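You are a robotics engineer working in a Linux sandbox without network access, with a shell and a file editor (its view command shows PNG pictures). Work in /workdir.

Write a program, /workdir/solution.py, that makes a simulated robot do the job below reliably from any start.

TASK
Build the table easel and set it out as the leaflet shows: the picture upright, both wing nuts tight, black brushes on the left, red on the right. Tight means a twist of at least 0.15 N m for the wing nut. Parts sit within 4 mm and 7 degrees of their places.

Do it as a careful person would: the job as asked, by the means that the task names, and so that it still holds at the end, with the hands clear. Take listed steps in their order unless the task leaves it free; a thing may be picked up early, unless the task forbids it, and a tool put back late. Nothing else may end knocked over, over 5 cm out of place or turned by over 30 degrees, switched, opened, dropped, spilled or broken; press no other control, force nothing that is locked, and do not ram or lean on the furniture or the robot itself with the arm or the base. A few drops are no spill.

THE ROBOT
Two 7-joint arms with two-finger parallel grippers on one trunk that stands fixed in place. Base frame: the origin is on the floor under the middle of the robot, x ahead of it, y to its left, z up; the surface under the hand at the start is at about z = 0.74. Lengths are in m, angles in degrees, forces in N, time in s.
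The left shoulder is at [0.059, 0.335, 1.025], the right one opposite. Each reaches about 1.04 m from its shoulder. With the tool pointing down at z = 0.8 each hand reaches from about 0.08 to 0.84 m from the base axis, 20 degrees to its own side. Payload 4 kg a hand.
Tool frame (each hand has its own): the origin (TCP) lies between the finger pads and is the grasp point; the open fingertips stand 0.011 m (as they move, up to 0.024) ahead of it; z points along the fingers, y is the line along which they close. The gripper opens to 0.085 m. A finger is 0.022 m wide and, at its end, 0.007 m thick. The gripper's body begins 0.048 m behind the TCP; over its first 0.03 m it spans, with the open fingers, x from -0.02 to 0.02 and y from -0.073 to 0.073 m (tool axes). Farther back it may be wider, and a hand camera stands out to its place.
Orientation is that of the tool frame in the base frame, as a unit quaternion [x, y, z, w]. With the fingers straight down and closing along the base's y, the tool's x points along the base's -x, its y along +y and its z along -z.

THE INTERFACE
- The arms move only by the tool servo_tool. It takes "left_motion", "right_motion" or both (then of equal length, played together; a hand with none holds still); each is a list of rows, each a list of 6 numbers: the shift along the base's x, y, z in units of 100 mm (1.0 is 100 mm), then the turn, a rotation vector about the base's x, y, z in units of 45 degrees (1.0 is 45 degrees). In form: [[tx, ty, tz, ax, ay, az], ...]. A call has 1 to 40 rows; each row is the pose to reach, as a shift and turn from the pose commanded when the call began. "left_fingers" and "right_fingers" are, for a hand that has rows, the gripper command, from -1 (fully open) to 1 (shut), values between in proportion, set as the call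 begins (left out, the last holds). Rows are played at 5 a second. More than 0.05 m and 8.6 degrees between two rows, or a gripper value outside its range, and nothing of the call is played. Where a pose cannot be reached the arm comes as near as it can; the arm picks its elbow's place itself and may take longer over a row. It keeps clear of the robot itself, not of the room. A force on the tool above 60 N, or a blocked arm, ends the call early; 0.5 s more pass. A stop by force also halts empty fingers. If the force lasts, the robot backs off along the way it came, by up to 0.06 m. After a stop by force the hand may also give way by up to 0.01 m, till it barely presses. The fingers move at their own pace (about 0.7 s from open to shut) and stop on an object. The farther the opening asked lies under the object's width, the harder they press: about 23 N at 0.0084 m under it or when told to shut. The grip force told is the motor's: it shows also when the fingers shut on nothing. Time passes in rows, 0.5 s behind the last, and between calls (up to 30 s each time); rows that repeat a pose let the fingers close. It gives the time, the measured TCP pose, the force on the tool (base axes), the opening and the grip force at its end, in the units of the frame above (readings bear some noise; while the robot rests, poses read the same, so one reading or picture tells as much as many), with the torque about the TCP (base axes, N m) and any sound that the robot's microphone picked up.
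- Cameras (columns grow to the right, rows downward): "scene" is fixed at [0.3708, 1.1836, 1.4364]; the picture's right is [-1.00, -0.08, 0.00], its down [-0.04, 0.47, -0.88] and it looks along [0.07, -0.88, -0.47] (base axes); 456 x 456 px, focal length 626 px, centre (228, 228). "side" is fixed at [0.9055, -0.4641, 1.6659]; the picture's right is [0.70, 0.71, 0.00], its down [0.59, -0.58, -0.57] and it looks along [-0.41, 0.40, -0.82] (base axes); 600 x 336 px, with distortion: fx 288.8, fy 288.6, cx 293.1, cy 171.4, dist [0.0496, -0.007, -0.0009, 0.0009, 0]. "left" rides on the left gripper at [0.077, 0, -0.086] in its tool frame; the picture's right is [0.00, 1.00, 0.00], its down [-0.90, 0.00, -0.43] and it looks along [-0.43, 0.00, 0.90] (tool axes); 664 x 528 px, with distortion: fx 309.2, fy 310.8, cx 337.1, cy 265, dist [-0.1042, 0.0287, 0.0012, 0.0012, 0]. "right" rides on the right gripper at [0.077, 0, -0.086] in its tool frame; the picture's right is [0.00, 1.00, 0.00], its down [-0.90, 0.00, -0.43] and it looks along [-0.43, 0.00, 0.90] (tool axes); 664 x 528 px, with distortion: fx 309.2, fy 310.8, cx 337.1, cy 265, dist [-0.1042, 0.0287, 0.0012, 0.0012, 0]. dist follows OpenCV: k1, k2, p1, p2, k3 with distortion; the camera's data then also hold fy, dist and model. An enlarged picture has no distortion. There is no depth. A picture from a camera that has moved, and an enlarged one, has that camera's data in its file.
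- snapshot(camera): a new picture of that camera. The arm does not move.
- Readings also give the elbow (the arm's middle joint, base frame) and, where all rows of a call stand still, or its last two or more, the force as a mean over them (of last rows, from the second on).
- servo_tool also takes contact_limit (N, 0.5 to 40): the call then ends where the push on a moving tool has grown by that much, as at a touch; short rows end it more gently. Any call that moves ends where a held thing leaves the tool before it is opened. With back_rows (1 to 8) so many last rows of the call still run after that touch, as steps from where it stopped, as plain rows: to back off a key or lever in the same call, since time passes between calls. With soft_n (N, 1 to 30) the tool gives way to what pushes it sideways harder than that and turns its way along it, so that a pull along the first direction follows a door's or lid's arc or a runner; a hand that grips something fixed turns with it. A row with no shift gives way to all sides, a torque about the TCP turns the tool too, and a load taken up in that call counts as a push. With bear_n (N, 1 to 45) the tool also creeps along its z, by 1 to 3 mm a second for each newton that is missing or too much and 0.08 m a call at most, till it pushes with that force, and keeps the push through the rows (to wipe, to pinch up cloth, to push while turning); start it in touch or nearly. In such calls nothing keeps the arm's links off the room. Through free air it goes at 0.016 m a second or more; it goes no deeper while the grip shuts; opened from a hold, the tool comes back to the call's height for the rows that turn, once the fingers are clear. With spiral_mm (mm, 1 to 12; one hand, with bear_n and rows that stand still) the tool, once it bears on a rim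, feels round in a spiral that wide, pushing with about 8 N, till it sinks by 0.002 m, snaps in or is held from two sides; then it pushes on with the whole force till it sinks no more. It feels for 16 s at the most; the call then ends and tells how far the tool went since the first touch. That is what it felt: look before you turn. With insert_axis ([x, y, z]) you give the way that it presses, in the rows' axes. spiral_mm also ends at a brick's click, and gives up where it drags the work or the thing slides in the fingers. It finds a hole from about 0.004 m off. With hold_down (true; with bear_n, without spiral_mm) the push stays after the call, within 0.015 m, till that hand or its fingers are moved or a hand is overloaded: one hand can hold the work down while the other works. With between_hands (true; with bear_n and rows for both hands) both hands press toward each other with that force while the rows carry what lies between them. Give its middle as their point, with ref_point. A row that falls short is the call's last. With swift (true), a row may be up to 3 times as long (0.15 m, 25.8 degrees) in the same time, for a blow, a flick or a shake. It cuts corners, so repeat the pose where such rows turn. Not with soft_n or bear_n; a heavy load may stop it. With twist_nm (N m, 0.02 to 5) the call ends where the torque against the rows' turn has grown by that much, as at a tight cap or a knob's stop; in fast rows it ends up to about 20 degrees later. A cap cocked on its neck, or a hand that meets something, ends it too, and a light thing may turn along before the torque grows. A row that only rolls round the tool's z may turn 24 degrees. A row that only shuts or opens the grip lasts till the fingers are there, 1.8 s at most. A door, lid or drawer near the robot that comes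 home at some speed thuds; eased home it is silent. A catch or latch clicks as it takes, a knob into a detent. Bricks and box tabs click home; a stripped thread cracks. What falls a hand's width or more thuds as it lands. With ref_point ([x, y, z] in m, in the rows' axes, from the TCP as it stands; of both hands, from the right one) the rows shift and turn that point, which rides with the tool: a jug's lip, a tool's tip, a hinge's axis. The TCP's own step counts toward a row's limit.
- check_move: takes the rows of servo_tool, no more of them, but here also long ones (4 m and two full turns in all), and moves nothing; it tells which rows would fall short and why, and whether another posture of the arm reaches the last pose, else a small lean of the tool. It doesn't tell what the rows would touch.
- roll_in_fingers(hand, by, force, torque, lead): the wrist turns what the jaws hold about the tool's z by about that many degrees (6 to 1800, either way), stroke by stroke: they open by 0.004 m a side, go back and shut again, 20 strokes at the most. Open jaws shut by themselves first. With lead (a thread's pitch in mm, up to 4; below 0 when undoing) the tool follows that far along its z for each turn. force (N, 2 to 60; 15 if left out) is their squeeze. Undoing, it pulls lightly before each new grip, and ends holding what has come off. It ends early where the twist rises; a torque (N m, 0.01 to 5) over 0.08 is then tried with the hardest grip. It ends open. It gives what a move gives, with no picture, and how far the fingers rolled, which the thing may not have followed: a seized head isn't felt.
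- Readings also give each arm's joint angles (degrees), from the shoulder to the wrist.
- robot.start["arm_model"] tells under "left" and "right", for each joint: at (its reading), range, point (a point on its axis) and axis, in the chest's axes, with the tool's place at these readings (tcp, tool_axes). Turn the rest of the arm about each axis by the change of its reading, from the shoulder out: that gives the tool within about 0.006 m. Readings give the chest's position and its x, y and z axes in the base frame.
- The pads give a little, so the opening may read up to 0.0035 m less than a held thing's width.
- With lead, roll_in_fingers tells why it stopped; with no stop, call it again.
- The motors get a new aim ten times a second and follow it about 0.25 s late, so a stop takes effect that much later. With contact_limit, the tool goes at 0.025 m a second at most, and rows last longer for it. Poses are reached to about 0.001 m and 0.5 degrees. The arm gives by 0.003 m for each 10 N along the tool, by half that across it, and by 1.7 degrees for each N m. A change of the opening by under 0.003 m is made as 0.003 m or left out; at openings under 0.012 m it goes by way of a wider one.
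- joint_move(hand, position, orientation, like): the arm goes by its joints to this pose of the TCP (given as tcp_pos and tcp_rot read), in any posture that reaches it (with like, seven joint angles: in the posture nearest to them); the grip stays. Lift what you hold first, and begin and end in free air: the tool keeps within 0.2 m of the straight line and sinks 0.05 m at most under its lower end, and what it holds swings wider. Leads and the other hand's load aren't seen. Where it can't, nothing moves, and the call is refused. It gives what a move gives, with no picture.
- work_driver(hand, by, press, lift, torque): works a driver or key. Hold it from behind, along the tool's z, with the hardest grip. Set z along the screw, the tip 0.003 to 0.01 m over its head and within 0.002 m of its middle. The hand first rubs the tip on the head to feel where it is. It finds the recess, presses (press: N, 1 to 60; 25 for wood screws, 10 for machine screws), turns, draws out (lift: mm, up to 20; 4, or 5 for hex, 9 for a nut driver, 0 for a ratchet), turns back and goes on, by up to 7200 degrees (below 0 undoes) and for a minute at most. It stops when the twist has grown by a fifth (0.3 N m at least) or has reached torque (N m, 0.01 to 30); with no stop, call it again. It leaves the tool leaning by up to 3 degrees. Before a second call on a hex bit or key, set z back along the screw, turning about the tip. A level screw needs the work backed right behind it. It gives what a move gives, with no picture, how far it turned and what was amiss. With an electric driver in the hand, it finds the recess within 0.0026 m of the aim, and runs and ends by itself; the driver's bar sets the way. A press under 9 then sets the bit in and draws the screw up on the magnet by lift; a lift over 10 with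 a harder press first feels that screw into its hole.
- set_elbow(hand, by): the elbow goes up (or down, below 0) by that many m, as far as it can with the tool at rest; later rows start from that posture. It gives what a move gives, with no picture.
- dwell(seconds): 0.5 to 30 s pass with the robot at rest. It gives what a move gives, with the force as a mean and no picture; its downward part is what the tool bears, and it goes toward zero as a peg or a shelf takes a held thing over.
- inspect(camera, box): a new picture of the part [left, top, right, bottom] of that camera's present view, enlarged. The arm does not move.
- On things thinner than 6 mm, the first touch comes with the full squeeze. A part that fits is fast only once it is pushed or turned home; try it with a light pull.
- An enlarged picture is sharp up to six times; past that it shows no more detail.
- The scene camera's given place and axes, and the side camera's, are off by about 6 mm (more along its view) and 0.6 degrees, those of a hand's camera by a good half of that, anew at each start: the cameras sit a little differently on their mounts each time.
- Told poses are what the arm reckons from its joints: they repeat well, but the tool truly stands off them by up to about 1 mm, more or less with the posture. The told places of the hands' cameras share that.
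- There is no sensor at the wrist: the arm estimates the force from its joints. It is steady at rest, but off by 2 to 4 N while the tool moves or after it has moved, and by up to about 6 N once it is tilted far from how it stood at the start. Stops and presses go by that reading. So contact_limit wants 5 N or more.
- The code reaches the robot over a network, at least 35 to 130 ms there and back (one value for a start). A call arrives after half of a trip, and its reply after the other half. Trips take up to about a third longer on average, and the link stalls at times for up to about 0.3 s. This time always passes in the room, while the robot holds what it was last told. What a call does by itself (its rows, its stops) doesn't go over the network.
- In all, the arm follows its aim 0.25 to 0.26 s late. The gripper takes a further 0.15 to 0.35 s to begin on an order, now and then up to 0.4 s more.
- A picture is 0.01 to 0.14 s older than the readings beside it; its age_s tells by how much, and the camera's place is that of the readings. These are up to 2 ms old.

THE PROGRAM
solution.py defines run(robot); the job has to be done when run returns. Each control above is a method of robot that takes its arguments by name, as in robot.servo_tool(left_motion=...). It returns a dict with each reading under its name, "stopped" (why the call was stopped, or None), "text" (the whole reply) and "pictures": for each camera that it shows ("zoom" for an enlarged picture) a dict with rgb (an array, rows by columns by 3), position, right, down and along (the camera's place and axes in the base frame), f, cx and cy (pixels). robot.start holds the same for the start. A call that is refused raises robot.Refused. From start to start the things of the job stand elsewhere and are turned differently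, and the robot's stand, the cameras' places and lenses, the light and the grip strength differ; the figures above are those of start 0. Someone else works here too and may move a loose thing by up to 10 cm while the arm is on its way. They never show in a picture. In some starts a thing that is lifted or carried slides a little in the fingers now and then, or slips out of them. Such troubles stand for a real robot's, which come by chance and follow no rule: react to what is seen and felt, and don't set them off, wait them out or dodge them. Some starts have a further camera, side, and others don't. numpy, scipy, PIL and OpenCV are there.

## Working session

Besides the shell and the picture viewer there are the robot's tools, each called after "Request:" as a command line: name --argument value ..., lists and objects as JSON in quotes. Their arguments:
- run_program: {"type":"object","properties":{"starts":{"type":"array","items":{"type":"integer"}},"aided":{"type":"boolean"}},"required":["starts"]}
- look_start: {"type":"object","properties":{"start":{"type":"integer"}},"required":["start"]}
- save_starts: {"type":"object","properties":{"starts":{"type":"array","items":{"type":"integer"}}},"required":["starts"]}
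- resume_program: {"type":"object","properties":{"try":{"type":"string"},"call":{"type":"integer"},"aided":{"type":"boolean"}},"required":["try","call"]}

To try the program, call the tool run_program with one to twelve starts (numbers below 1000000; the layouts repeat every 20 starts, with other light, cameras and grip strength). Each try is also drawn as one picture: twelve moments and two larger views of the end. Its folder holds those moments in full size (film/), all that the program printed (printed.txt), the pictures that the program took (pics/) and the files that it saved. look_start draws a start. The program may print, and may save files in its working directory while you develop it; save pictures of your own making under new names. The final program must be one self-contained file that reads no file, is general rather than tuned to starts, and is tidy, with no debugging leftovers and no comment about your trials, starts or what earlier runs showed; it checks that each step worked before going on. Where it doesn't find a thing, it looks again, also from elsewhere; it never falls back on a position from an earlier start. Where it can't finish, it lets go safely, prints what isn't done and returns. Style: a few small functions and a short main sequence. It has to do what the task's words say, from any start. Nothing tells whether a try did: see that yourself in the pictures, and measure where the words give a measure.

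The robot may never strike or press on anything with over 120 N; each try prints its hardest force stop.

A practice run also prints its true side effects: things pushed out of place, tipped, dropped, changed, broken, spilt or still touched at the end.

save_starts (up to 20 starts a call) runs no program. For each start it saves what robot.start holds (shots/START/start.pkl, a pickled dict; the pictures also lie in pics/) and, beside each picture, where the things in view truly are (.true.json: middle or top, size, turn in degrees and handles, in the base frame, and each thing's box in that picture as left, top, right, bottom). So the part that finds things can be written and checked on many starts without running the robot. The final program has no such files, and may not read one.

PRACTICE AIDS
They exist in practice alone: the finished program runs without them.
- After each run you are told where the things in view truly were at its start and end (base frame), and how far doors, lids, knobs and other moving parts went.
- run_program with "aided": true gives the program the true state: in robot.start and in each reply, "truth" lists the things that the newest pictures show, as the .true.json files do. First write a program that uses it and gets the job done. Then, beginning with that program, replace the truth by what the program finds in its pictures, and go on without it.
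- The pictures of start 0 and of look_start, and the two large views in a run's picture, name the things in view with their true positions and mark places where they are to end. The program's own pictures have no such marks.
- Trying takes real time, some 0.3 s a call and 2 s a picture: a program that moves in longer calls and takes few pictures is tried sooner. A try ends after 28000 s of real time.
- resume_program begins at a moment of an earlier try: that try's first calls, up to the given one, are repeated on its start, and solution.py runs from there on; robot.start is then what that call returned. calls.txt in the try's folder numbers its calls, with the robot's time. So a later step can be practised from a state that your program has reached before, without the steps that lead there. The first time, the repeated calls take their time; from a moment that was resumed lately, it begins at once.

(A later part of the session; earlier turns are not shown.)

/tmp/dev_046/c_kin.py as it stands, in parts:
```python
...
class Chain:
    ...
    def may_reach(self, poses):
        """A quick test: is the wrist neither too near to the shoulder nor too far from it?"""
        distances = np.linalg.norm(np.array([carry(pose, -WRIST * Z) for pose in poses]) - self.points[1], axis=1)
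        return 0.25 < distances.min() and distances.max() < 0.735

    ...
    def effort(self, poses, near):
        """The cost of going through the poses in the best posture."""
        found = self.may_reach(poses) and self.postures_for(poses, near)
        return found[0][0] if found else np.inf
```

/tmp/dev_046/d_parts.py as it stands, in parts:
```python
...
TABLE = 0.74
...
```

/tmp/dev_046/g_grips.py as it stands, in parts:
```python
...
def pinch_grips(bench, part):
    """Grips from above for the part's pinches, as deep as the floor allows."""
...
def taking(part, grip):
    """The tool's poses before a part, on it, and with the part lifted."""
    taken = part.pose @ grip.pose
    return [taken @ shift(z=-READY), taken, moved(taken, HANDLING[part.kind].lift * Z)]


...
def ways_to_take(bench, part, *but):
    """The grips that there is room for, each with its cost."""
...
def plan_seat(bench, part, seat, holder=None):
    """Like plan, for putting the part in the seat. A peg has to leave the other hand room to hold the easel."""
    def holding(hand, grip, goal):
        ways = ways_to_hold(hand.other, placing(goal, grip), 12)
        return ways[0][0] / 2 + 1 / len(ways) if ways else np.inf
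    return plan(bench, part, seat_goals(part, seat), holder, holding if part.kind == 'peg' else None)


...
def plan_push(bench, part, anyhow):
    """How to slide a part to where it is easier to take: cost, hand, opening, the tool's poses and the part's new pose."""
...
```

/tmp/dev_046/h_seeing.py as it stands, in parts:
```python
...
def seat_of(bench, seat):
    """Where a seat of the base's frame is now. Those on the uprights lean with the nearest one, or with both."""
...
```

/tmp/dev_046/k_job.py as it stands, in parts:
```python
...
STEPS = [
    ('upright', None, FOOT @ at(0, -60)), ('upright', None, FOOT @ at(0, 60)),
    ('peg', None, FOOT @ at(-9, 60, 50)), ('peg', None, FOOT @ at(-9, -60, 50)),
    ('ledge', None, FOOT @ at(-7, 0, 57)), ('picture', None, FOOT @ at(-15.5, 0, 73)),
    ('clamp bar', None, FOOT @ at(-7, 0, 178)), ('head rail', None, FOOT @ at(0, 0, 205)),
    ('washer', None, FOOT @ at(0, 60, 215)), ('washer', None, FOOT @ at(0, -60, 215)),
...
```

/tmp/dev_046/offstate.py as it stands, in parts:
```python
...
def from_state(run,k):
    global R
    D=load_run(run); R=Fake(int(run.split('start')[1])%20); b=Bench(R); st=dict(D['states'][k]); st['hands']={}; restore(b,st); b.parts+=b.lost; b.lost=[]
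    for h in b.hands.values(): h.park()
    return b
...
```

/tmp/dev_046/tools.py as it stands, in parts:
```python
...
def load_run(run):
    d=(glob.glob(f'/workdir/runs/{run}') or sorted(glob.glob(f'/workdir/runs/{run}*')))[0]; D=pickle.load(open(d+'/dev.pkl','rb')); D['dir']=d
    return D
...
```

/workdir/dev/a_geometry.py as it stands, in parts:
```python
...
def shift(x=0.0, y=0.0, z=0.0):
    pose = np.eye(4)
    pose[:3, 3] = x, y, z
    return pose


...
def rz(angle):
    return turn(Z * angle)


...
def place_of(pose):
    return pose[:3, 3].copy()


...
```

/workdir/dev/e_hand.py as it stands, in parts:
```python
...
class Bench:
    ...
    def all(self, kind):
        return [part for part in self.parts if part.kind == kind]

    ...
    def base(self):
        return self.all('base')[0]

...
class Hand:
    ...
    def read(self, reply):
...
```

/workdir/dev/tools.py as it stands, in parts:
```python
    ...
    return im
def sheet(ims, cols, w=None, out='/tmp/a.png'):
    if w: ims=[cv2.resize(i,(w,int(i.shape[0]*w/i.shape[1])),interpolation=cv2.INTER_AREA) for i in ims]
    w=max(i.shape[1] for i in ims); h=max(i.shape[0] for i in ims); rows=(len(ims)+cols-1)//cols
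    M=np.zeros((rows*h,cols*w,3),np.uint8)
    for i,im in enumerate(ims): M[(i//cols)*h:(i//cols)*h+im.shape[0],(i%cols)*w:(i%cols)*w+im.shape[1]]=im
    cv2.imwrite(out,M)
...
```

View /workdir/runs/046_start157/film.png

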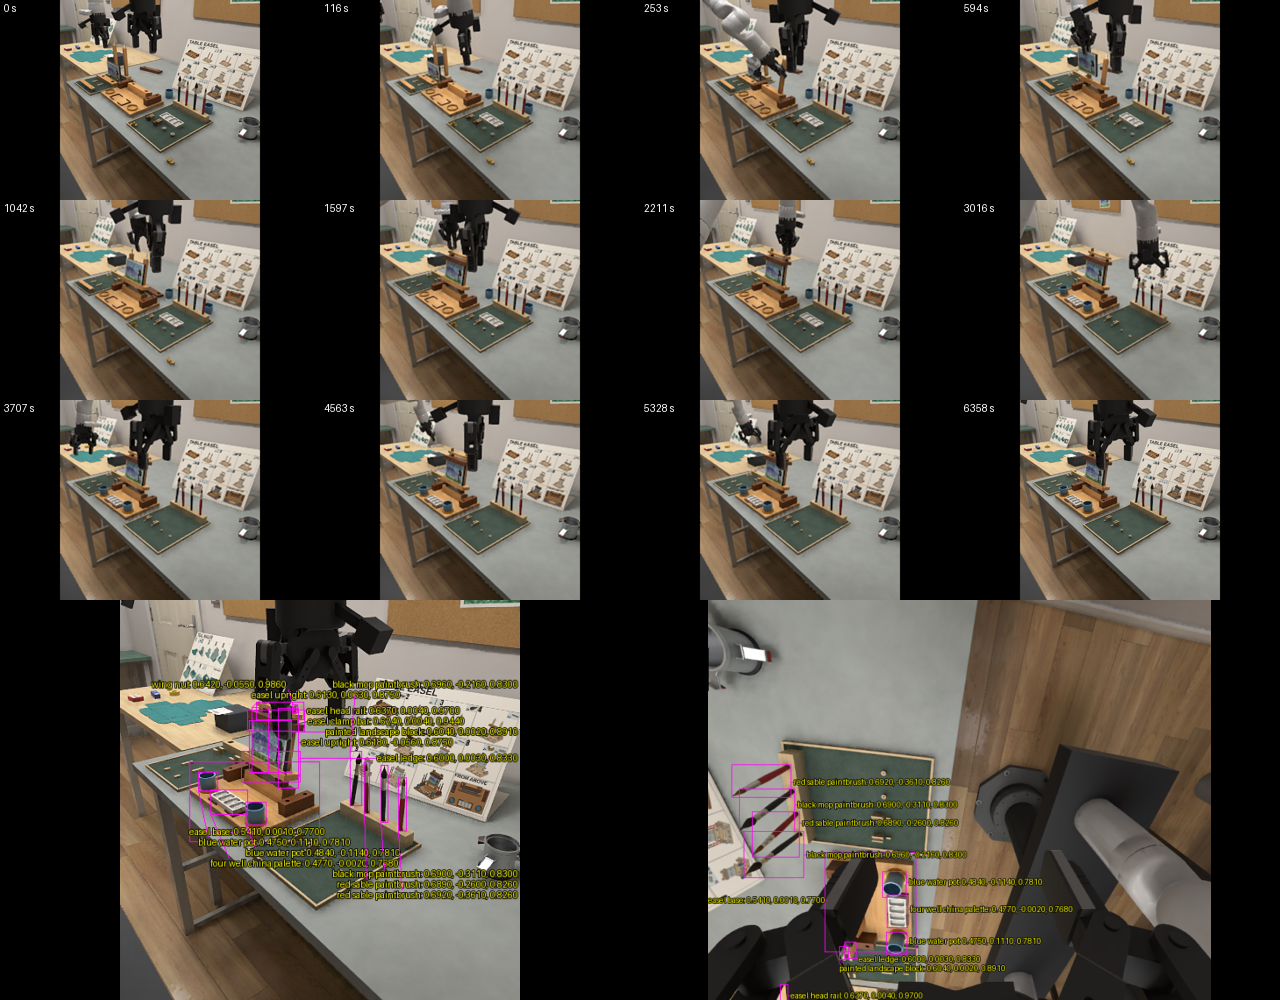

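View /workdir/runs/046_start162/film.png

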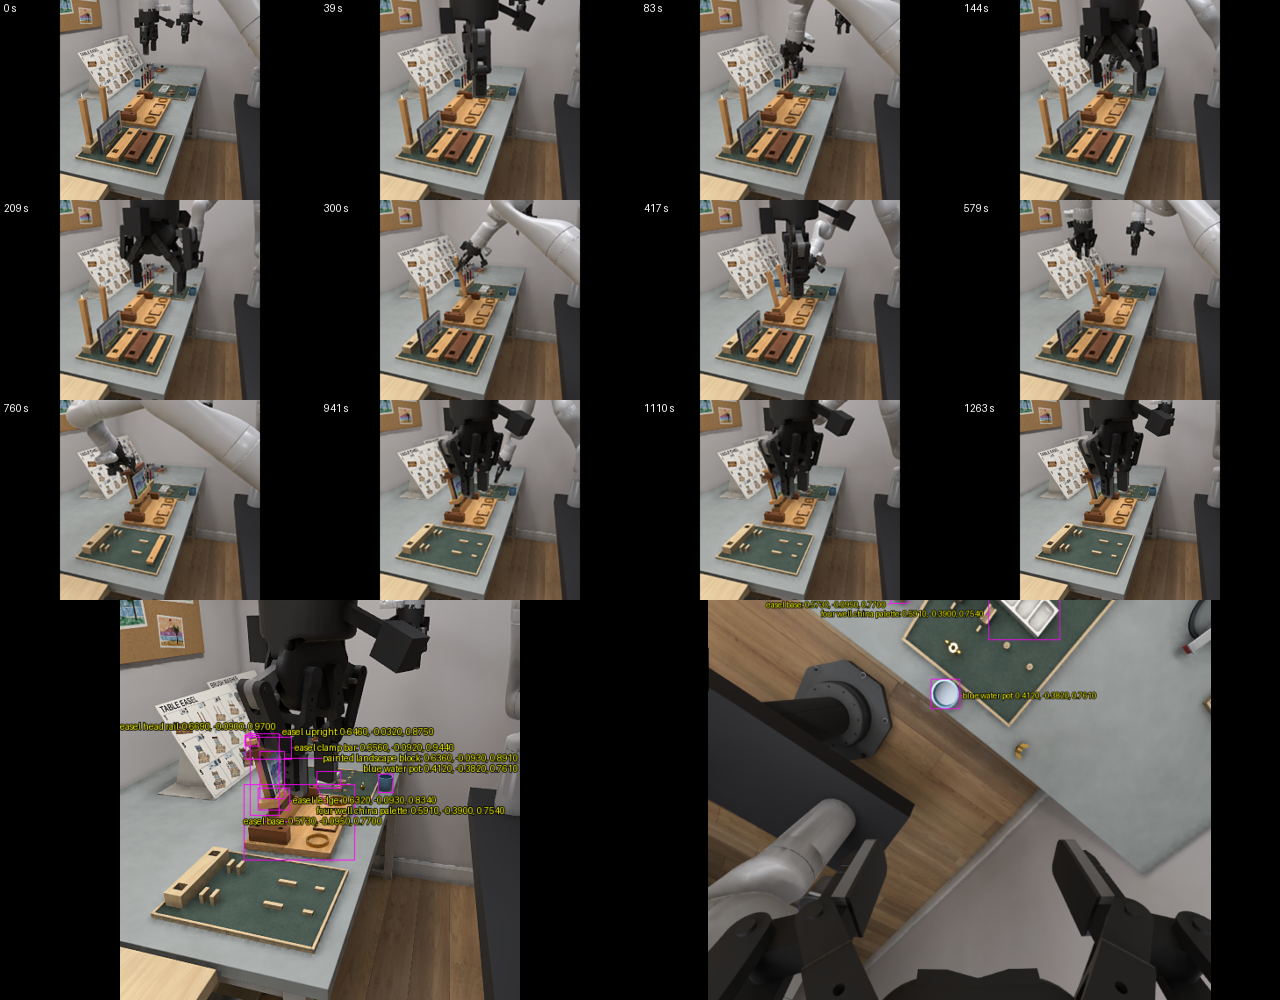

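```bash
cd /workdir; ls runs/046_start157 runs/046_start157/film; ls runs/046_start157/pics | wc -l; ls runs/046_start162/pics | tail -6; cat dev/f_survey.py
```

```text
runs/046_start157:
calls.txt
film
film.png
pics
printed.txt
solution.py

runs/046_start157/film:
00_0s.png
01_116s.png
02_253s.png
03_594s.png
04_1042s.png
05_1597s.png
06_2211s.png
07_3016s.png
08_3707s.png
09_4563s.png
10_5328s.png
11_6358s.png
1866
747_zoom.json
747_zoom.png
751_zoom.json
751_zoom.png
754_zoom.json
754_zoom.png


# ----------------------------------------------------------------------------------------------
# Finding things
# ----------------------------------------------------------------------------------------------
SURE = 0.64         # the least support with which a part counts as seen
PLAIN = 0.75        # and with which there is no need to look further
CELL = 0.002
CELLS = np.stack(np.meshgrid(np.arange(0.1, 1.05, CELL), np.arange(-0.8, 0.8, CELL), [0.0], indexing='ij'), -1)[:, :, 0]


def top_view(view, height):
    """The view's colours at the cells of a level plane, the table's grey as 1, and which cells it shows."""
    points = CELLS + height * Z
    pixels = view.project(points)
    colours = view.sample(view.rgb, pixels).astype(np.float32) + 4
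    shown = view.inside(pixels) & ~hidden_cells(view, height, view.screens)
    return colours / view.grey, shown


def hidden_cells(view, height, boxes):
    """The cells of a level plane that the boxes hide from the view."""
    eye, mask = place_of(view.pose), np.zeros(CELLS.shape[:2], np.uint8)
    for corners in corners_of(boxes).reshape(-1, 8, 3):
        if height < corners[:, 2].max() and corners[:, 2].min() < eye[2]:
            cast = eye + (corners - eye) * (eye[2] - height) / np.clip(eye[2] - corners[:, 2:], 0.005, eye[2] - height)
            cv2.fillConvexPoly(mask, cv2.convexHull(np.round((cast - CELLS[0, 0])[:, 1::-1] / CELL).astype(np.int32)), 1)
    return mask > 0


def is_wood(colours):
    return colours[..., 0] > 1.28 * colours[..., 2]


def is_felt(colours):
    return (colours[..., 1] > 1.05 * colours[..., 0]) & (colours[..., 1] > 0.95 * colours[..., 2]) & (colours[..., 0] < 0.6)


def vote(views, height, test):
    """For each cell, the share of the views that show it which find the test true."""
    tops = [top_view(view, height) for view in views]
    return sum(shown & test(colours) for colours, shown in tops) / np.maximum(1, sum(shown for _, shown in tops))


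def rectangles(votes, size, band, yaws, count):
    """Where rectangles lie that have the votes in a band inside their outline and none outside, the best first."""
    offsets = np.stack(np.meshgrid(*[np.arange(-110, 111) * CELL] * 2, [0.0], indexing='ij'), -1)[:, :, 0]
    scores = []
    for yaw in yaws:
        over = (np.abs(carry(rz(-yaw), offsets))[..., :2] - np.array(size) / 2).max(axis=2)
        inner, border = (over < 0) & (over > -band), (over >= 0) & (over < 0.014)
        kernel = inner / inner.sum() - border / border.sum()
        scores.append(cv2.filter2D(np.float32(votes), -1, kernel, borderType=cv2.BORDER_CONSTANT))
    best, turns, found = np.max(scores, axis=0), np.argmax(scores, axis=0), []
    while len(found) < count and best.max() > 0.02:
        cell = np.unravel_index(best.argmax(), best.shape)
        found.append(shift(*CELLS[cell] + TABLE * Z) @ rz(yaws[turns[cell]]))
        trace('  rectangle', found[-1], best.max())
        best[np.linalg.norm(CELLS - CELLS[cell], axis=2) < max(0.025, 0.4 * max(size))] = 0
    return found


def locate(views, shape, guess, reach, turning, screens=NO_BOXES):
    """A shape that lies flat within reach mm and turning degrees of the guess: its pose and the views' support."""
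    step = max(1.0, reach / 8)
    changes = grid((reach, step), (reach, step), None, None, None, (turning, step * 0.6))
    pose, _ = search(views, shape, guess, changes, step, screens)
    return refine(views, shape, pose, (step * 2, step * 2, 0.3, 0.05, 0.05, step), (step + 1, 2, 1, 0.7), screens)


def find_base(bench, views):
    """The base is the wooden rectangle that has its edges."""
    guesses = rectangles(vote(views, 0.76, is_wood), (0.2, 0.3), 0.1, range(-40, 41, 2), 3)
    changes = grid((21, 3), (21, 3), None, None, None, (4, 2))
    fits = [search([view], SHAPES['base'], guess, changes, 3) for guess in guesses for view in views]
    if not fits:
        raise Trouble('the base was not found')
    trace('bases', np.array([fit[1] for fit in fits]))
    bench.parts.append(Part('base', max(fits, key=lambda fit: fit[1])[0]))


def calibrate(hand):
    """Finds how the hand's camera sits on its mount, from its fingers and from views of the base all round."""
    base, views, places = hand.bench.base, [], []
    first, way = hand.yaw, np.sign(hand.joints[6])
    for yaw, distance, leans in ((140, 0.32, (10, 25, -5)), (80, 0.26, (30, 15, 0)), (20, 0.3, (15, 30, 0))):
        views.append(hand.go_and_look(carry(base.pose, (0, 0, 0.03)), distance, first + way * (yaw + np.array([0, 25])), leans))
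        pose, _ = search(views[-1:], base.shape, base.pose, grid((22, 2), (22, 2), (8, 8), None, None, (3, 1.5)), 2)
        places.append(place_of(refine(views[-1:], base.shape, pose, (4, 4, 8, 0.3, 0.3, 2), (4, 3, 2, 1))[0]))
    terms = np.concatenate([np.c_[np.eye(3)[:, :2], -view.pose[:3, :3]] for view in views])
    solution = np.linalg.lstsq(terms, np.concatenate(places - base.pose[2, 3] * Z), rcond=None)[0]
    hand.mount[:3] += solution[2:] / MM
    guess = shift(*solution[:2], base.pose[2, 3]) @ rz(yaw_of(pose))
    base.pose, support = refine(views, base.shape, guess, (3, 3, 0.3, 0.02, 0.02, 2), (3, 2, 1.5, 1, 0.7),
                                fingers=pad_shape(hand.opening))
    trace('calibrate', hand.side, hand.mount, base.pose, support)
    if support < 0.5:
        raise Trouble('the base does not look as it should')
    return views


def find_tray(bench, hand, kind, middle, views):
    """The tray on that hand's side of the base, and the parts packed in it."""
    beside = (CELLS[..., 1] - bench.base.pose[1, 3]) * SIDES[hand.side] > 0.2
    full = Shape().include(SHAPES[kind], np.eye(4))
    for name, place in PACKED[kind]:
        full.include(SHAPES[name], place)
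    for guess in rectangles(vote(views, 0.748, is_felt) * beside, (0.26, 0.22), 0.02, range(-40, 41, 2), 2):
        view = hand.go_and_look(place_of(guess), 0.42)
        guesses = candidates([view], full, guess @ at(-middle), grid((78, 3), (15, 3), None, None, None, (4, 2)), 2.5, count=5)
        pose, support = max((locate([view], full, pose, 6, 2) for pose, _ in guesses), key=lambda fit: fit[1])
        trace(kind, pose, support)
        if support > 0.5:
            bench.parts += [Part(kind, pose)] + [Part(name, pose @ place) for name, place in PACKED[kind]]
            return view
    raise Trouble(f'the {kind} was not found')


def points_of(scans):
    """The points that the scans show on and above the table."""
    points = np.concatenate([stereo(top, views[0], *others) for views in scans for others in (views[1:], views[:0:-1])
                             for top in range(-2 * BAND, 2 * BAND, BAND)])
    return points[((points[:, :3] > (0.14, -0.8, TABLE - 0.012)) & (points[:, :3] < (1.05, 0.8, 1.05))).all(axis=1)]


def chroma_match(kind, colours):
    """From 0 to 1, how well each colour suits the kind of part."""
    if kind not in CHROMAS:
        return np.ones(len(colours))
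    return np.exp(-0.5 * ((-np.diff(np.log(colours)) - CHROMAS[kind]) ** 2).sum(axis=1) / 0.13 ** 2)


def leads(bench, kind, points, near, count):
    """Places where points of the part's colour make a patch of about its size, with nothing tall on it."""
    def tally(weights):
        cells = [np.append(values, values[-1] + CELL) - CELL / 2 for values in (CELLS[:, 0, 0], CELLS[0, :, 1])]
        return np.histogram2d(points[:, 0], points[:, 1], cells, weights=weights)[0]
    low, gaps = points[:, 2] < TABLE + 0.075, bench.distances(points)
    weights = low * np.clip(gaps / 0.012 - 0.25, 0, 1) ** 2 * (0.06 + chroma_match(kind, points[:, 3:]))
    votes = np.minimum(cv2.GaussianBlur(tally(weights), (0, 0), 1.5), 1)
    tall = cv2.blur(tally(~low * (gaps > 0.015) * 1.0), (35, 35))
    votes /= 1 + 3 * tall + (np.linalg.norm((CELLS - near)[..., :2], axis=2) / 0.5) ** 2
    width, length = FOOTPRINTS[kind]
    return rectangles(votes, np.array([width + 8, length + 8]) * MM, 0.02, range(0, 180, 6 if length > 100 else 45), count)


def bedded(bench, frame, length):
    """The frame raised and sloped so that a thing of that length along its y lies on whatever is there."""
    steps = np.linspace(-0.5, 0.5, 30) * length * MM
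    heights = bench.floor(carry(frame, np.outer(steps, Y))) - frame[2, 3]
    slopes = (heights[15:, None] - heights[:15]) / (steps[15:, None] - steps[:15])
    middles = heights[:15] - slopes * steps[:15]
    return frame @ shift(z=middles.max()) @ rx(np.degrees(np.arctan(slopes.flat[middles.argmax()])))


def recognise(bench, kind, lead, views):
    """The pose in which the part, lying in any way about the lead, suits the views best, and their support."""
    shape, screens, length = SHAPES[kind], bench.screens(), FOOTPRINTS[kind][1]
    if length > 100:
        frames = [bedded(bench, lead, length) @ rz(yaw) for yaw in (0, 180)]
        if kind == 'picture':       # its outline does not tell its face from its back, but a fall does not spin it round
            frames = [max(frames, key=lambda frame: frame[1, 1])]
        changes, blur = grid((14, 2), (34, 2), None, None, None, (8, 2)), 2.0
        rocks = grid((6, 2), None, (8, 2), None, (24, 4))
    else:
        floors = np.unique(np.round(bench.floor(around(lead, 0.012)), 3))
        frames = [moved(lead, (floor - TABLE) * Z) @ rz(yaw) for floor in floors for yaw in range(0, 360, 15)]
        changes, blur = grid((13.5, 1.5), (13.5, 1.5)), 1.3
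        rocks = grid((3, 1.5), (3, 1.5), (4, 2), (20, 10), (20, 10))
    guesses = [(*search(views[:1], shape, frame @ rest, inv(rest) @ changes @ rest, blur, screens), index)
               for index, rest in enumerate(RESTS[kind]) for frame in frames]
    guesses = [guess for index in range(len(RESTS[kind]))
               for guess in sorted(guesses, key=lambda guess: -guess[1] * (guess[2] == index))[:3]]
    spread = np.repeat((3, min(10, 400 / length)), 3)
    fits = [(*refine(views, shape, pose, spread, (4, 3, 2, 1.5, 1, 0.7), screens), index) for pose, _, index in guesses]
    fits = sorted(fits, key=lambda fit: 0.01 * fit[2] - fit[1])[:3]
    fits += [(*refine(views, shape, guess, spread, (2, 1, 0.7), screens), index) for pose, _, index in fits
             for guess, _ in candidates(views, shape, pose, inv(RESTS[kind][index]) @ rocks @ RESTS[kind][index], 1.2, screens)]
    fits = sorted(fits, key=lambda fit: 0.01 * fit[2] - fit[1])[:4]
    return max(((pose, credit(bench, kind, pose, views) - 0.02 * bool(index)) for pose, _, index in fits), key=lambda fit: fit[1])


def credit(bench, kind, pose, views):
    """The support for a part at the pose, each view by itself, less where it has the wrong colour or has misled before."""
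    shape, screens, supports, colours = SHAPES[kind], bench.screens(), [], []
    for view in views:
        pixels = view.project(carry(pose, view.contour(shape, pose, screens)[0]))
        if len(pixels) > 24:
            inner = view.sample(view.rgb, 0.85 * pixels + 0.15 * pixels.mean(axis=0))
            colours.append(chroma_match(kind, (inner + 4.0) / view.grey).mean())
            supports.append(refine([view], shape, pose, np.repeat((1, 100 / FOOTPRINTS[kind][1]), 3), (1.5, 1, 0.7), screens)[1])
    trace('recognise', kind, pose, np.array(supports), np.array(colours), clearance(pose @ shape.boxes, np.concatenate([screens, bench.table])) * 1000)
    if not supports or clearance(pose @ shape.boxes, np.concatenate([screens, bench.table])) < -4 * MM:
        return 0.0
    misled = sum(other == kind and np.linalg.norm(place - place_of(pose)) < 0.02 for other, place in bench.finds)
    return np.mean(supports) - CHANCE.get(kind, 0) - 0.1 * (max(colours) < HUES.get(kind, 0.08)) - 0.03 * min(misled, 3)


def nearest_hand(bench, place):
    hand = bench.hands['left' if place[1] > 0 else 'right']
    hand.other.park()
    hand.fingers(FULL_OPENING)
    return hand


def examine(bench, kind, lead):
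    """Looks closely at a lead from two sides. Gives the pose that suits the part best there, and its support."""
    hand, radius = nearest_hand(bench, place_of(lead)), FOOTPRINTS[kind][1] * MM / 2 + 0.02
    views = [hand.go_and_look(place_of(lead), 0.27 + radius / 2, points=around(lead, radius))]
    views.append(hand.go_and_look(place_of(lead), 0.27 + radius / 2, points=around(lead, radius), unlike=views[0]))
    return recognise(bench, kind, lead, views)


def find(bench, kind, near, points=None, scans=13):
    """Finds a part that the bench does not know of: among the points, else in new scans ever farther from near."""
    places = [np.array([x, y, TABLE]) for x in (0.35, 0.55, 0.75) for y in (-0.5, -0.2, 0.1, 0.4)]
    places = [near] + sorted(places, key=lambda place: np.linalg.norm(place - near))
    tried, best = [], (None, SURE)
    for place in [None] * (points is not None) + places[:scans]:
        with contextlib.suppress(Trouble):
            if place is not None:
                hand = nearest_hand(bench, place)
                hand.go_and_look(place, 0.4)
                points = points_of([hand.scan()])
            for lead in leads(bench, kind, points, near, 4):
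                if best[1] < PLAIN and sum(apart(lead, other)[0] < 0.015 for other in tried) < 2:
                    tried.append(lead)
                    best = max(best, examine(bench, kind, lead), key=lambda fit: fit[1])
        if best[0] is not None:
            bench.finds.append((kind, place_of(best[0])))
            return best[0]
    raise Missing(f'the {kind} was not found')


def survey(bench, aside):
    """Finds all the parts, and whatever else stands about, with the hands that far out to the sides."""
    scans, bench.parts = [], []
    for side, hand in bench.hands.items():
        hand.other.park()
        hand.mount[:] = 0
        for ahead, tilt in ((0.35, 0), (0.57, 12)):
            hand.travel_to_easiest([shift(ahead, aside * SIDES[side], 1.15) @ pointing(yaw, tilt) for yaw in (0, -15, 15)])
            scans.append(hand.scan())
    bench.note(points_of(scans))
    views = [views[0] for views in scans]
    find_base(bench, views)
    for side, kind, middle in (('left', 'wood tray', -35), ('right', 'small tray', -23)):
        bench.hands[side].other.park()
        views += calibrate(bench.hands[side])
        views.append(find_tray(bench, bench.hands[side], kind, middle, views))
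        check_packed(bench, kind, views[-1])
    bench.note(points_of(scans))
    for kind in sorted(2 * LOOSE, reverse=True):
        with contextlib.suppress(Missing):
            bench.add(Part(kind, find(bench, kind, place_of(bench.all('small tray')[0].pose), bench.strays, scans=0)))


def find_kit(bench):
    """Surveys the table, and again from other places if that fails."""
    for aside in (0.24, 0.14, 0.34):
        try:
            return survey(bench, aside)
        except Trouble as trouble:
            trace('SURVEY', trouble)
            failure = trouble
    raise failure


def check_packed(bench, kind, view):
    """Keeps those of a tray's parts that the view shows in their places."""
    for part in bench.parts[-len(PACKED[kind]):]:
        support = refine([view], part.shape, part.pose, (2, 2, 0.4, 0.4, 0.4, 1.5), screens=bench.screens(part))[1]
        trace('packed', part.kind, support)
        if part.kind == 'brush':
            handle = carry(part.pose, np.outer(np.arange(50, 105, 5) * MM, Z))
            colour = np.median(view.sample(view.rgb, view.project(handle)), axis=0)
            part.colour = 'red' if colour[0] > 1.4 * colour[1] + 10 else 'black'
            trace(part.colour, colour)
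        if support < 0.3:
            bench.parts.remove(part)
```

```bash
cd /workdir; cat > dev/pics.py <<'EOF'
# pics.py run cols width first last step : plain pictures of a run by index in time order
import sys,glob,cv2,numpy as np
fs=sorted(glob.glob('/workdir/runs/%s/pics/*.png'%sys.argv[1]),key=lambda f:int(f.split('/')[-1].split('_')[0]))
cols,w=int(sys.argv[2]),int(sys.argv[3]); num=lambda f:int(f.split('/')[-1].split('_')[0])
fs=[f for f in fs if int(sys.argv[4])<=num(f)<=int(sys.argv[5])][::int(sys.argv[6])]
h=w*528//664; M=np.zeros((h*((len(fs)+cols-1)//cols),w*cols,3),np.uint8)
for i,f in enumerate(fs):
    im=cv2.resize(cv2.imread(f),(w,h),interpolation=cv2.INTER_AREA); cv2.putText(im,f.split('/')[-1][:-4],(2,13),0,.45,(0,255,255)); M[i//cols*h:i//cols*h+h,i%cols*w:i%cols*w+w]=im
cv2.imwrite('/tmp/a.png',M); print(len(fs))
EOF
python3 dev/pics.py 046_start162 7 230 560 760 2; cat dev/offstate.py | cut -c1-240; sed -n '/^class Grip/,/^def slat_grips/p' dev/g_grips.py; sed -n '/^def taking/,/^def free_spots/p' dev/g_grips.py; sed -n '/^def plan_push/,$p' dev/g_grips.py
```

```text
26
# helper: offline continuation from a saved state
import sys; ARG=sys.argv[1:]; sys.argv=['x','lib']+[a for a in ARG if a=='-v']
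exec(open('/workdir/dev/offsim.py').read())
_push=push
def push(b,p): OUT.append('PUSH'); return _push(b,p)
def from_state(run,k):
    global R
    D=load_run(run); R=Fake(int(run.split('start')[1])%20); b=Bench(R); st=dict(D['states'][k]); st['hands']={}; restore(b,st); b.parts+=b.lost; b.lost=[]
    for h in b.hands.values(): h.park()
    return b
def attempt(b,k,patience=10):
    global OUT,PATIENCE
    OUT=[]; LOG.clear(); t=time.time(); PATIENCE=patience
    try: do_step(b,*STEPS[k]); res='ok'
    except Trouble as e: res='FAIL '+str(e)
    print(res,'cpu %.0f'%(time.time()-t),' '.join(OUT),[str(l[2])[:30] for l in LOG if l[0]=='TROUBLE'][:2],flush=True)
class Grip:
    """The tool's pose in a part's frame. The pads lie about the frame's origin and reach under mm below it."""

    def __init__(self, frame, tilt, width, under, cost=0.0, play=14, grounded=False, blind=False):
        sine, cosine = np.sin(np.radians(max(abs(tilt), 0.01))), np.cos(np.radians(tilt))
        behind = under * sine / cosine
        ahead = min(under * cosine / sine, 22 / cosine - behind)
        way = 1 if tilt >= 0 else -1
        corner = frame @ at(way * (behind - ahead) / 2, 0, -under)
        self.pose = corner @ pointing(0, tilt) @ at(-11 * way, 0, -finger_tip(width * MM))
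        self.width, self.open, self.cost = width * MM, (width + play) * MM, cost
        self.grounded = grounded        # whether the fingertips go down to the floor
        self.blind = blind              # whether the part will turn as the fingers shut


class Goal:
    """Where a part is to be put. It hovers before the mouth, goes in along the way by depth, and is let go drop short."""

    def __init__(self, pose, way=-Z, depth=0.0, drop=0.0, hover=0.02, cost=0.0, turned=None, twist=0):
        self.pose, self.way, self.depth, self.drop, self.hover = pose, way, depth, drop, hover
        self.cost, self.turned, self.twist = cost, turned, twist

    def short(self, distance):
        return moved(self.pose, -distance * self.way)


class Handling:
    """How a kind of part is handled, in mm and in its own frame.

    grips serve while it stands upright, pinches (point, axis and width) however it lies. It is lifted by lift
    and taken home by step. turns are the poses, from its seat, in which it may be put in, and it is aimed that far
    to the front where the seat has its play there. The hand steps aside by peek for a second view of the seat."""

    def __init__(self, grips, pinches, lift, step, turns=(np.eye(4),), drop=0, hover=12, front=0.0, peek=45, twist=0):
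        self.grips, self.pinches, self.turns, self.front, self.twist = grips, pinches, turns, front, twist
        self.lift, self.drop, self.hover, self.peek = lift * MM, drop * MM, hover * MM, peek * MM
        self.way, self.depth = unit(step), np.linalg.norm(step) * MM

    def goal(self, seat, turned):
        pose = seat @ at(-self.front) @ turned
        return Goal(pose, pose[:3, :3] @ self.way, self.depth, self.drop, self.hover, turned=turned, twist=self.twist)


def slat_grips(width, height, unders, end, middle=True, play=10):
def taking(part, grip):
    """The tool's poses before a part, on it, and with the part lifted."""
    taken = part.pose @ grip.pose
    return [taken @ shift(z=-READY), taken, moved(taken, HANDLING[part.kind].lift * Z)]


def placing(goal, grip):
    """The tool's poses with a part before its goal, in it, and after it has been let go."""
    placed = [goal.short(goal.drop) @ rz(-angle) @ grip.pose for angle in range(0, goal.twist + 1, 30)]
    return [goal.short(goal.depth + goal.hover) @ grip.pose, *placed, placed[-1] @ shift(z=-0.04)]


def ways_to_take(bench, part, *but):
    """The grips that there is room for, each with its cost."""
    things, found = bench.things(part, *but), []
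    for grip in HANDLING[part.kind].grips * bool(part.pose[2, 2] > 0.9) + pinch_grips(bench, part):
        poses = taking(part, grip)
        if clearance(grip.pose @ gripper_boxes(round(grip.width, 3))[10:], part.shape.boxes) > 2 * MM:
            cost = grip.cost + crowding(poses[1:], grip.width, things)
            cost += np.isfinite(cost) and crowding(poses[:2], grip.open, things)
            found.append((cost + 2.5 * sum(apart(grip.pose, other)[1] < 17 for other in part.failed), grip))
    return [(cost, grip) for cost, grip in found if np.isfinite(cost)]


def seat_goals(part, seat):
    """A function that gives the part's goals in its seat for a grip."""
    how = HANDLING[part.kind]
    goals = [how.goal(seat, turned) for turned in how.turns]
    for goal in goals:
        goal.cost = apart(goal.pose, part.pose)[1] / 150

    def goals_for(grip):
        by_barrel = abs(grip.pose[0, 1]) > 0.95 and grip.pose[2, 2] < -0.6 and grip.width < 16 * MM
        return goals if not grip.blind and (by_barrel or part.kind != 'nut') else []
    return goals_for


def ways_to_hold(hand, busy, tries):
    """How the hand can take an upright by its screw, clear of the other's poses: cost, upright and grip, the best first."""
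    others, options = np.concatenate([pose @ gripper_boxes(0.025) for pose in busy]), []
    for upright in hand.bench.all('upright'):
        things = hand.bench.things(upright)
        for yaw, tilt in itertools.product(ROUND, (-55, -40, -25, -8, 8, 25, 40, 55)):
            grip = at(z=205) @ rz(yaw) @ pointing(0, tilt) @ at(-8 * np.sign(tilt), 0, -finger_tip(0.006))
            poses = [upright.pose @ at(z=55) @ grip, upright.pose @ grip]
            gap = hand.chain.may_reach(poses) and min(clearance(pose @ gripper_boxes(0.024), others, 0.05) for pose in poses)
            if gap > 0.02:
                options.append((crowding(poses, 0.024, things) + (0.05 - gap) * 40 + abs(tilt) / 30, upright, grip, poses))
    options = [(cost + hand.chain.effort(poses, hand.joints), upright, grip)
               for cost, upright, grip, poses in sorted(options, key=lambda option: option[0])[:tries]]
    return sorted([option for option in options if np.isfinite(option[0])], key=lambda option: option[0])


def plan_seat(bench, part, seat, holder=None):
    """Like plan, for putting the part in the seat. A peg has to leave the other hand room to hold the easel."""
    def holding(hand, grip, goal):
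        ways = ways_to_hold(hand.other, placing(goal, grip), 12)
        return ways[0][0] / 2 + 1 / len(ways) if ways else np.inf
    return plan(bench, part, seat_goals(part, seat), holder, holding if part.kind == 'peg' else None)


def free_spots(bench, part):
def plan_push(bench, part, anyhow):
    """How to slide a part to where it is easier to take: cost, hand, opening, the tool's poses and the part's new pose."""
    things, now, best = bench.things(part), awkwardness(bench, part, part.pose) + 3 * anyhow, (np.inf, None, None, None, None)
    floor, lengthwise = bench.floor(part.middle[None], part)[0], part.pose[:3, :3] @ RESTS[part.kind][0][1, :3]
    foot = shift(*part.middle[:2], floor) @ rz(np.degrees(np.arctan2(lengthwise[1], lengthwise[0])))
    for yaw in range(0, 360, 90 if FOOTPRINTS[part.kind][1] > 100 else 45):
        frame = foot @ rz(yaw)
        for steps, bend in itertools.product((3, 7, 12, 16), (0, -3, 3) if FOOTPRINTS[part.kind][1] > 100 else (0,)):
            changes = [frame @ np.linalg.matrix_power(at(10) @ rz(bend), step) @ inv(frame) for step in range(steps + 1)]
            after = changes[-1] @ part.pose
            free = all(clearance(shift(z=3 * MM) @ change @ part.boxes, things) > 0 for change in changes[1:])
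            free = free and bench.floor(carry(changes[-1], [part.middle]), part)[0] > floor - 0.008
            then = awkwardness(bench, part, after) + steps / 20 if free else np.inf
            ways = [*pushing(part, frame, changes), *dragging(part, changes)] if then < min(now, best[0]) else []
            for cost, opening, poses in sorted(ways, key=lambda way: way[0]):
                cost += then + (crowding(poses, opening or 0, things) if then + cost < best[0] else np.inf)
                for hand in bench.hands.values() if cost < best[0] else ():
                    way = cost + hand.chain.effort(poses, hand.joints), hand, opening, poses, after
                    best = min(best, way, key=lambda option: option[0])
    trace('plan', 'push', best[0], *((best[1].side, best[2], best[3][1], best[4]) if best[1] else ()))
    return best


def plan(bench, part, goals_for, holder=None, outlook=None):
    """The best hand, grip and goal for moving the part, after their cost. The holder, if any, keeps its grip."""
    things, options = bench.things(part), []
    for hand in bench.hands.values():
        hand.chain.avoid, hand.chain.tops = hand.other.chain.column, bench.tops(part)
    for cost, grip in [(0, holder.grip)] if holder else ways_to_take(bench, part):
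        for hand in [holder] if holder else bench.hands.values():
            across = max(0, (bench.base.pose[1, 3] - part.pose[1, 3]) * SIDES[hand.side]) * 6
            if holder or hand.chain.may_reach(taking(part, grip)):
                options += [(cost + goal.cost + across, hand, grip, goal) for goal in goals_for(grip)]
    to_take = functools.cache(lambda hand, grip: hand.chain.effort(taking(part, grip), hand.joints))
    best, tries = (np.inf, None, None, None), 0
    for cost, hand, grip, goal in sorted(options, key=lambda option: option[0]):
        if cost >= best[0] - 0.2 or tries > (25 if best[0] - cost < 2 else 100):
            break
        last = placing(goal, grip)
        if hand.chain.may_reach(last) and (holder or cost + to_take(hand, grip) < best[0]):
            cost += crowding(last, grip.width + 8 * MM, things)
            if cost < best[0] - 0.2:
                effort = hand.chain.effort(([] if holder else taking(part, grip)) + last, hand.joints)
                if not holder and effort > to_take(hand, grip) + 3:
                    effort = min(effort, to_take(hand, grip) + hand.chain.effort(last, hand.joints) + 1.5)
                cost += effort
                cost += outlook(hand, grip, goal) if outlook and cost < best[0] else 0
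                best, tries = min(best, (cost, hand, grip, goal), key=lambda option: option[0]), tries + 1
    trace('plan' if 'outlook' not in (sys._getframe(1).f_code.co_name, sys._getframe(2).f_code.co_name) else '    later', part.kind, best[0], tries, *((best[1].side, best[2].pose, best[3].turned) if best[1] else ()))
    return best
```

View /tmp/a.png

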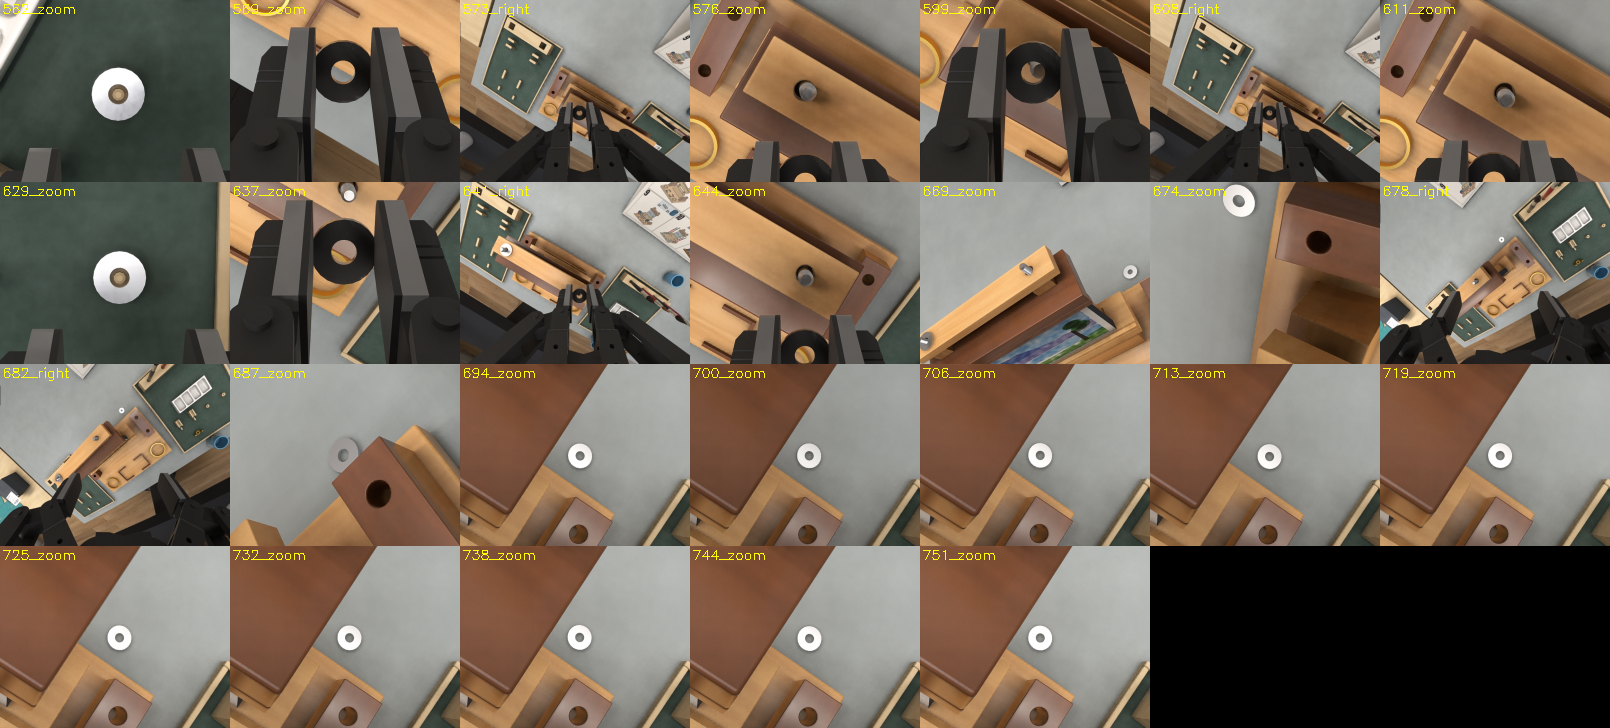

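```bash
cd /workdir; sed -n '1,/^class Grip/p' dev/g_grips.py; sed -n '/^def pinch_grips/,/^def taking/p' dev/g_grips.py;  sed -n '/^def free_spots/,/^def rest_goals/p' dev/g_grips.py; grep "checkpoint" runs/043_start142/log.txt | sed -n 10,18p; cat dev/fake.py | cut -c1-200 | head -40
```

```text
# ----------------------------------------------------------------------------------------------
# Choosing grips
# ----------------------------------------------------------------------------------------------
READY = 0.06        # how far the fingers stand back from a part before they take it


class Grip:
def pinch_grips(bench, part):
    """Grips from above for the part's pinches, as deep as the floor allows."""
    grips = []
    for middle, axis, width, cost in pinches_of(part):
        frame = shift(*middle)
        frame[:3, 1:3] = np.c_[axis, unit(Z - axis[2] * axis)]
        frame[:3, 0] = np.cross(frame[:3, 1], frame[:3, 2])
        height = (middle[2] - bench.floor(middle[None], part)[0]) / MM - 0.5 - abs(axis[2]) * (width / 2 + 12.5)
        tilts = (0, 20) if cost else (0, 15, 30) if part.kind == 'nut' else (0, 15, 30, 45, 58)
        grips += [Grip(inv(part.pose) @ frame @ rz(yaw), tilt, width, under, cost + 2.5 + (tilt / max(tilts)) ** 2 - under / 15,
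                       6 if cost else 10, grounded=under == height, blind=cost > 0)
                  for yaw in (0, 180) for tilt in {*tilts, *np.negative(tilts)}
                  for under in min(12, height) - np.array([0, 2, 4.5]) if under == height or under > 2.5]
    return grips


def crowding(poses, opening, obstacles):
    """A cost for how near to things the gripper comes on its way through the poses."""
    gripper, poses = gripper_boxes(round(opening, 3)), np.array(path_through(poses, 0.025))[:, None]
    tips = clearance((poses @ gripper[TIPS]).reshape(-1, 4, 4), obstacles, 0.004)
    body = clearance((poses @ np.delete(gripper, TIPS, axis=0)).reshape(-1, 4, 4), obstacles, 0.015) if tips > 0.3 * MM else 0
    return np.inf if body < 2 * MM else (0.004 - tips) * 100 + (0.015 - body) * 80


def taking(part, grip):
def free_spots(bench, part):
    """Level places on the base, the trays or the table between them, with room for the part at some turn, and their costs."""
    lying = np.concatenate([corners_of(other.boxes[:1]) for other in bench.parts if other.kind in (*PACKED, 'base')])
    low, high = lying.min(axis=0) + 0.04, lying.max(axis=0) + (0.1, -0.04, 0)
    width, length = np.array(FOOTPRINTS[part.kind]) * MM / 2 + 0.008
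    width += 0.012 * (length > 0.04)
    patch = np.array([(x, y, 0) for x in np.linspace(-width, width, 5)
                      for y in np.linspace(-length, length, 5 + int(length / 0.004))])
    frames = [shift(x, y, TABLE) @ rz(yaw) for x in np.arange(low[0], high[0], 0.015) for y in np.arange(low[1], high[1], 0.015)
              for yaw in ((0,) if length < 0.04 else (0, 90))]
    floors = bench.floor(np.concatenate([carry(frame, patch) for frame in frames]), part).reshape(len(frames), -1)
    spots = [moved(frame, (floor[0] - TABLE) * Z) for frame, floor in zip(frames, floors)
             if np.ptp(floor) < 2 * MM and floor[0] < TABLE + 0.02]
    room, things = shift(z=0.054) @ np.diag([width, length, 0.05, 1]), bench.things(part)
    places = np.array([place_of(spot) for spot in spots]).reshape(-1, 3)
    costs = 3 * np.linalg.norm(places - (0.46, (part.middle[1] + bench.base.pose[1, 3]) / 2, TABLE), axis=1)
    costs += 15 * np.maximum(0, 0.11 - distance_to(things, places + 0.13 * Z))
    costs += 60 * np.maximum(0, width + 0.028 * (length < 0.04) - bench.distances(places + 0.008 * Z))
    found = []
    for index in np.argsort(costs):
        if len(found) < 14 and all(apart(spots[index], other)[0] > 0.075 for other, _ in found):
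            found += [(spots[index], costs[index] - costs.min())] * bool(clearance((spots[index] @ room)[None], things) > 0)
    return found


def rest_goals(bench, part):
[348 564s] === checkpoint done peg
[361 590s] === checkpoint hover ledge
[381 622s] === checkpoint done ledge
[395 644s] === checkpoint hover picture
[421 682s] === checkpoint done picture
[431 701s] === checkpoint trouble
[464 755s] === checkpoint hover picture
[490 794s] === checkpoint done picture
[508 825s] === checkpoint hover clamp bar
# offline stand-in for the robot: kinematics only
class Fake:
    class Refused(Exception): pass
    def __init__(self, n):
        self.start = pickle.load(open(f'/workdir/shots/{n}/start.pkl', 'rb')); self.now = {k: v for k, v in self.start.items() if k != 'pictures'}
        self.ch = {s: Chain(self.start, s) for s in SIDES}; self.q = {s: np.array(self.start[s + '_joint angles'], float) for s in SIDES}
        self.cmd = {s: self.ch[s].forward(self.q[s])[0][0] for s in SIDES}; self.t = 0; self.n = 0; self.bench = None; self.swing = 0; self.watch = None; self.width = {}
        for s in SIDES: self.put(s); self.start.update(self.now)
    def put(self, s):
        T = self.ch[s].forward(self.q[s])[0][0]
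        self.now.update({s + '_tcp_pos': place_of(T), s + '_tcp_rot': Rotation.from_matrix(T[:3, :3]).as_quat(), s + '_joint angles': self.q[s].copy()})
        if self.watch: self.watch(s, T)
    def reply(self, stop=None, **k): self.n += 1; return dict(self.now, stopped=stop, time=self.t, text='', **k)
    def servo_tool(self, **kw):
        for s in SIDES:
            rows = kw.get(s + '_motion')
            if rows is None: continue
            assert 1 <= len(rows) <= 40
            if s + '_fingers' in kw:
                o = (1 - kw[s + '_fingers']) / 2 * FULL_OPENING; self.now[s + '_opening'] = max(o, self.width.pop(s, 0)); self.t += .8
            c0 = last = self.cmd[s]
            for r in np.array(rows):
                T = shift(*place_of(c0) + r[:3] / 10) @ turn(r[3:] * 45) @ shift(*-place_of(c0)) @ c0
                d, a = apart(last, T); roll = abs(turn_of(inv(last) @ T)[2]) > .999 * a
                assert d < .0501 and a < (24.01 if roll else 8.61), (d, a)
                q, ok = self.ch[s].solve(T, self.q[s][None]); self.q[s] = q[0]; last = T; self.put(s); self.t += .2
                if not ok[0] or (abs(q[0]) > (175, 126, 175, 145, 175, 117, 175)).any(): print('   !! short', s, q[0])
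            self.cmd[s] = last
        self.t += .6
        return self.reply()
    def joint_move(self, hand, position, orientation, like):
        q0 = self.q[hand]; d = abs(np.array(like) - q0).max(); self.t += 1 + d / 17; self.swing += 1 + d / 17
        for q in np.linspace(q0, like, int(d / 4) + 2)[1:]: self.q[hand] = q; self.put(hand)
        self.cmd[hand] = self.ch[hand].forward(self.q[hand])[0][0]
        return self.reply()
    def pic(self, s):
        C = self.ch[s].forward(self.q[s])[0][0] @ CAMERA
        return dict(self.start['pictures'][s], rgb=np.zeros((528, 664, 3), np.uint8), position=place_of(C), right=C[:3, 0], down=C[:3, 1], along=C[:3, 2])
    def dwell(self, seconds): return self.reply()
    def snapshot(self, camera): return self.reply(pictures={camera: self.pic(camera)})
```

```bash
cd /workdir; sed -n '/^def pinches_of/,/^def pinch_grips/p' dev/g_grips.py; cat > /tmp/w1.py <<'EOF'
exec(open('/workdir/dev/offstate.py').read())
D=load_run('043_start142'); ks=[int(l[1:].split()[0]) for l in open(D['dir']+'/log.txt') if 'done washer' in l]
b=from_state('043_start142',ks[0]); w=[p for p in b.all('washer') if p.seat is None][0]
print(fmt(b.base.pose), len(b.clutter))
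c=b.clutter; near=c[np.linalg.norm(c[:,:2,3]-(.7,-.2),axis=1)<.16]; print(np.c_[near[:,:2,3],near[:,2,2]].round(3).tolist()[:60])
for yaw in (0,15,40):
    w.pose=w.lay=shift(*(place_of(b.base.pose)[:2]+(0.127,-0.103)),TABLE)@rz(yaw)
    G=pinch_grips(b,w); W=ways_to_take(b,w); print(len(G),len(W))
    for cost,g in sorted(W,key=lambda x:x[0])[:8]:
        h=b.hands['right']; T=taking(w,g); print('  %.1f'%cost,(T[1][:3,2]).round(2),(T[1][:3,0]).round(2),h.chain.may_reach(T),h.chain.effort(T,h.joints))
    print(plan_seat(b,w,seat_of(b,STEPS[9][2]))[0], plan_push(b,w,False)[0])
EOF
python3 /tmp/w1.py 2>&1 | cut -c1-700
```

```text
def pinches_of(part):
    """Where the part may be pinched as it lies: middle, axis, width in mm and cost. A nut may be grabbed any way."""
    pinches = [(carry(part.pose, np.array(point) * MM), part.pose[:3, :3] @ axis, width, 0)
               for point, axis, width in HANDLING[part.kind].pinches]
    pinches = [pinch for pinch in pinches if abs(pinch[1][2]) < 0.5 or part.kind == 'picture']
    if part.kind != 'nut':
        return pinches
    pinches = [(middle - abs(axis[2]) * width * MM / 2 * Z, unit(axis * (1, 1, 0)), width, 0)
               for middle, axis, width, _ in pinches]
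    points = carry(part.pose, part.shape.edges[:, 0])
    for frame in map(rz, range(0, 180, 20)):
        spans = carry(inv(frame), points)
        middle = (spans.min(axis=0) + spans.max(axis=0)) / 2
        pinches += [(carry(frame, middle + aside * MM * X), frame[:3, 1], np.ptp(spans[:, 1]) / MM, 4 + abs(aside) / 7)
                    for aside in (0, -7, 7)]
    return pinches


def pinch_grips(bench, part):
<571.5 -95.5 740.0|0.0 0.8 2.9> 319
[]
108 2
  3.4 [-0.5  -0.   -0.87] [ 0.87  0.   -0.5 ] False inf
  4.3 [-0.73 -0.42 -0.53] [-0.46 -0.26  0.85] False inf
inf inf
108 0
inf inf
108 3
  3.4 [-0.49 -0.09 -0.87] [ 0.85  0.15 -0.5 ] False inf
  4.3 [-0.65 -0.55 -0.53] [-0.41 -0.34  0.85] False inf
  5.3 [-0.49 -0.09 -0.87] [-0.85 -0.15  0.5 ] False inf
inf inf
```

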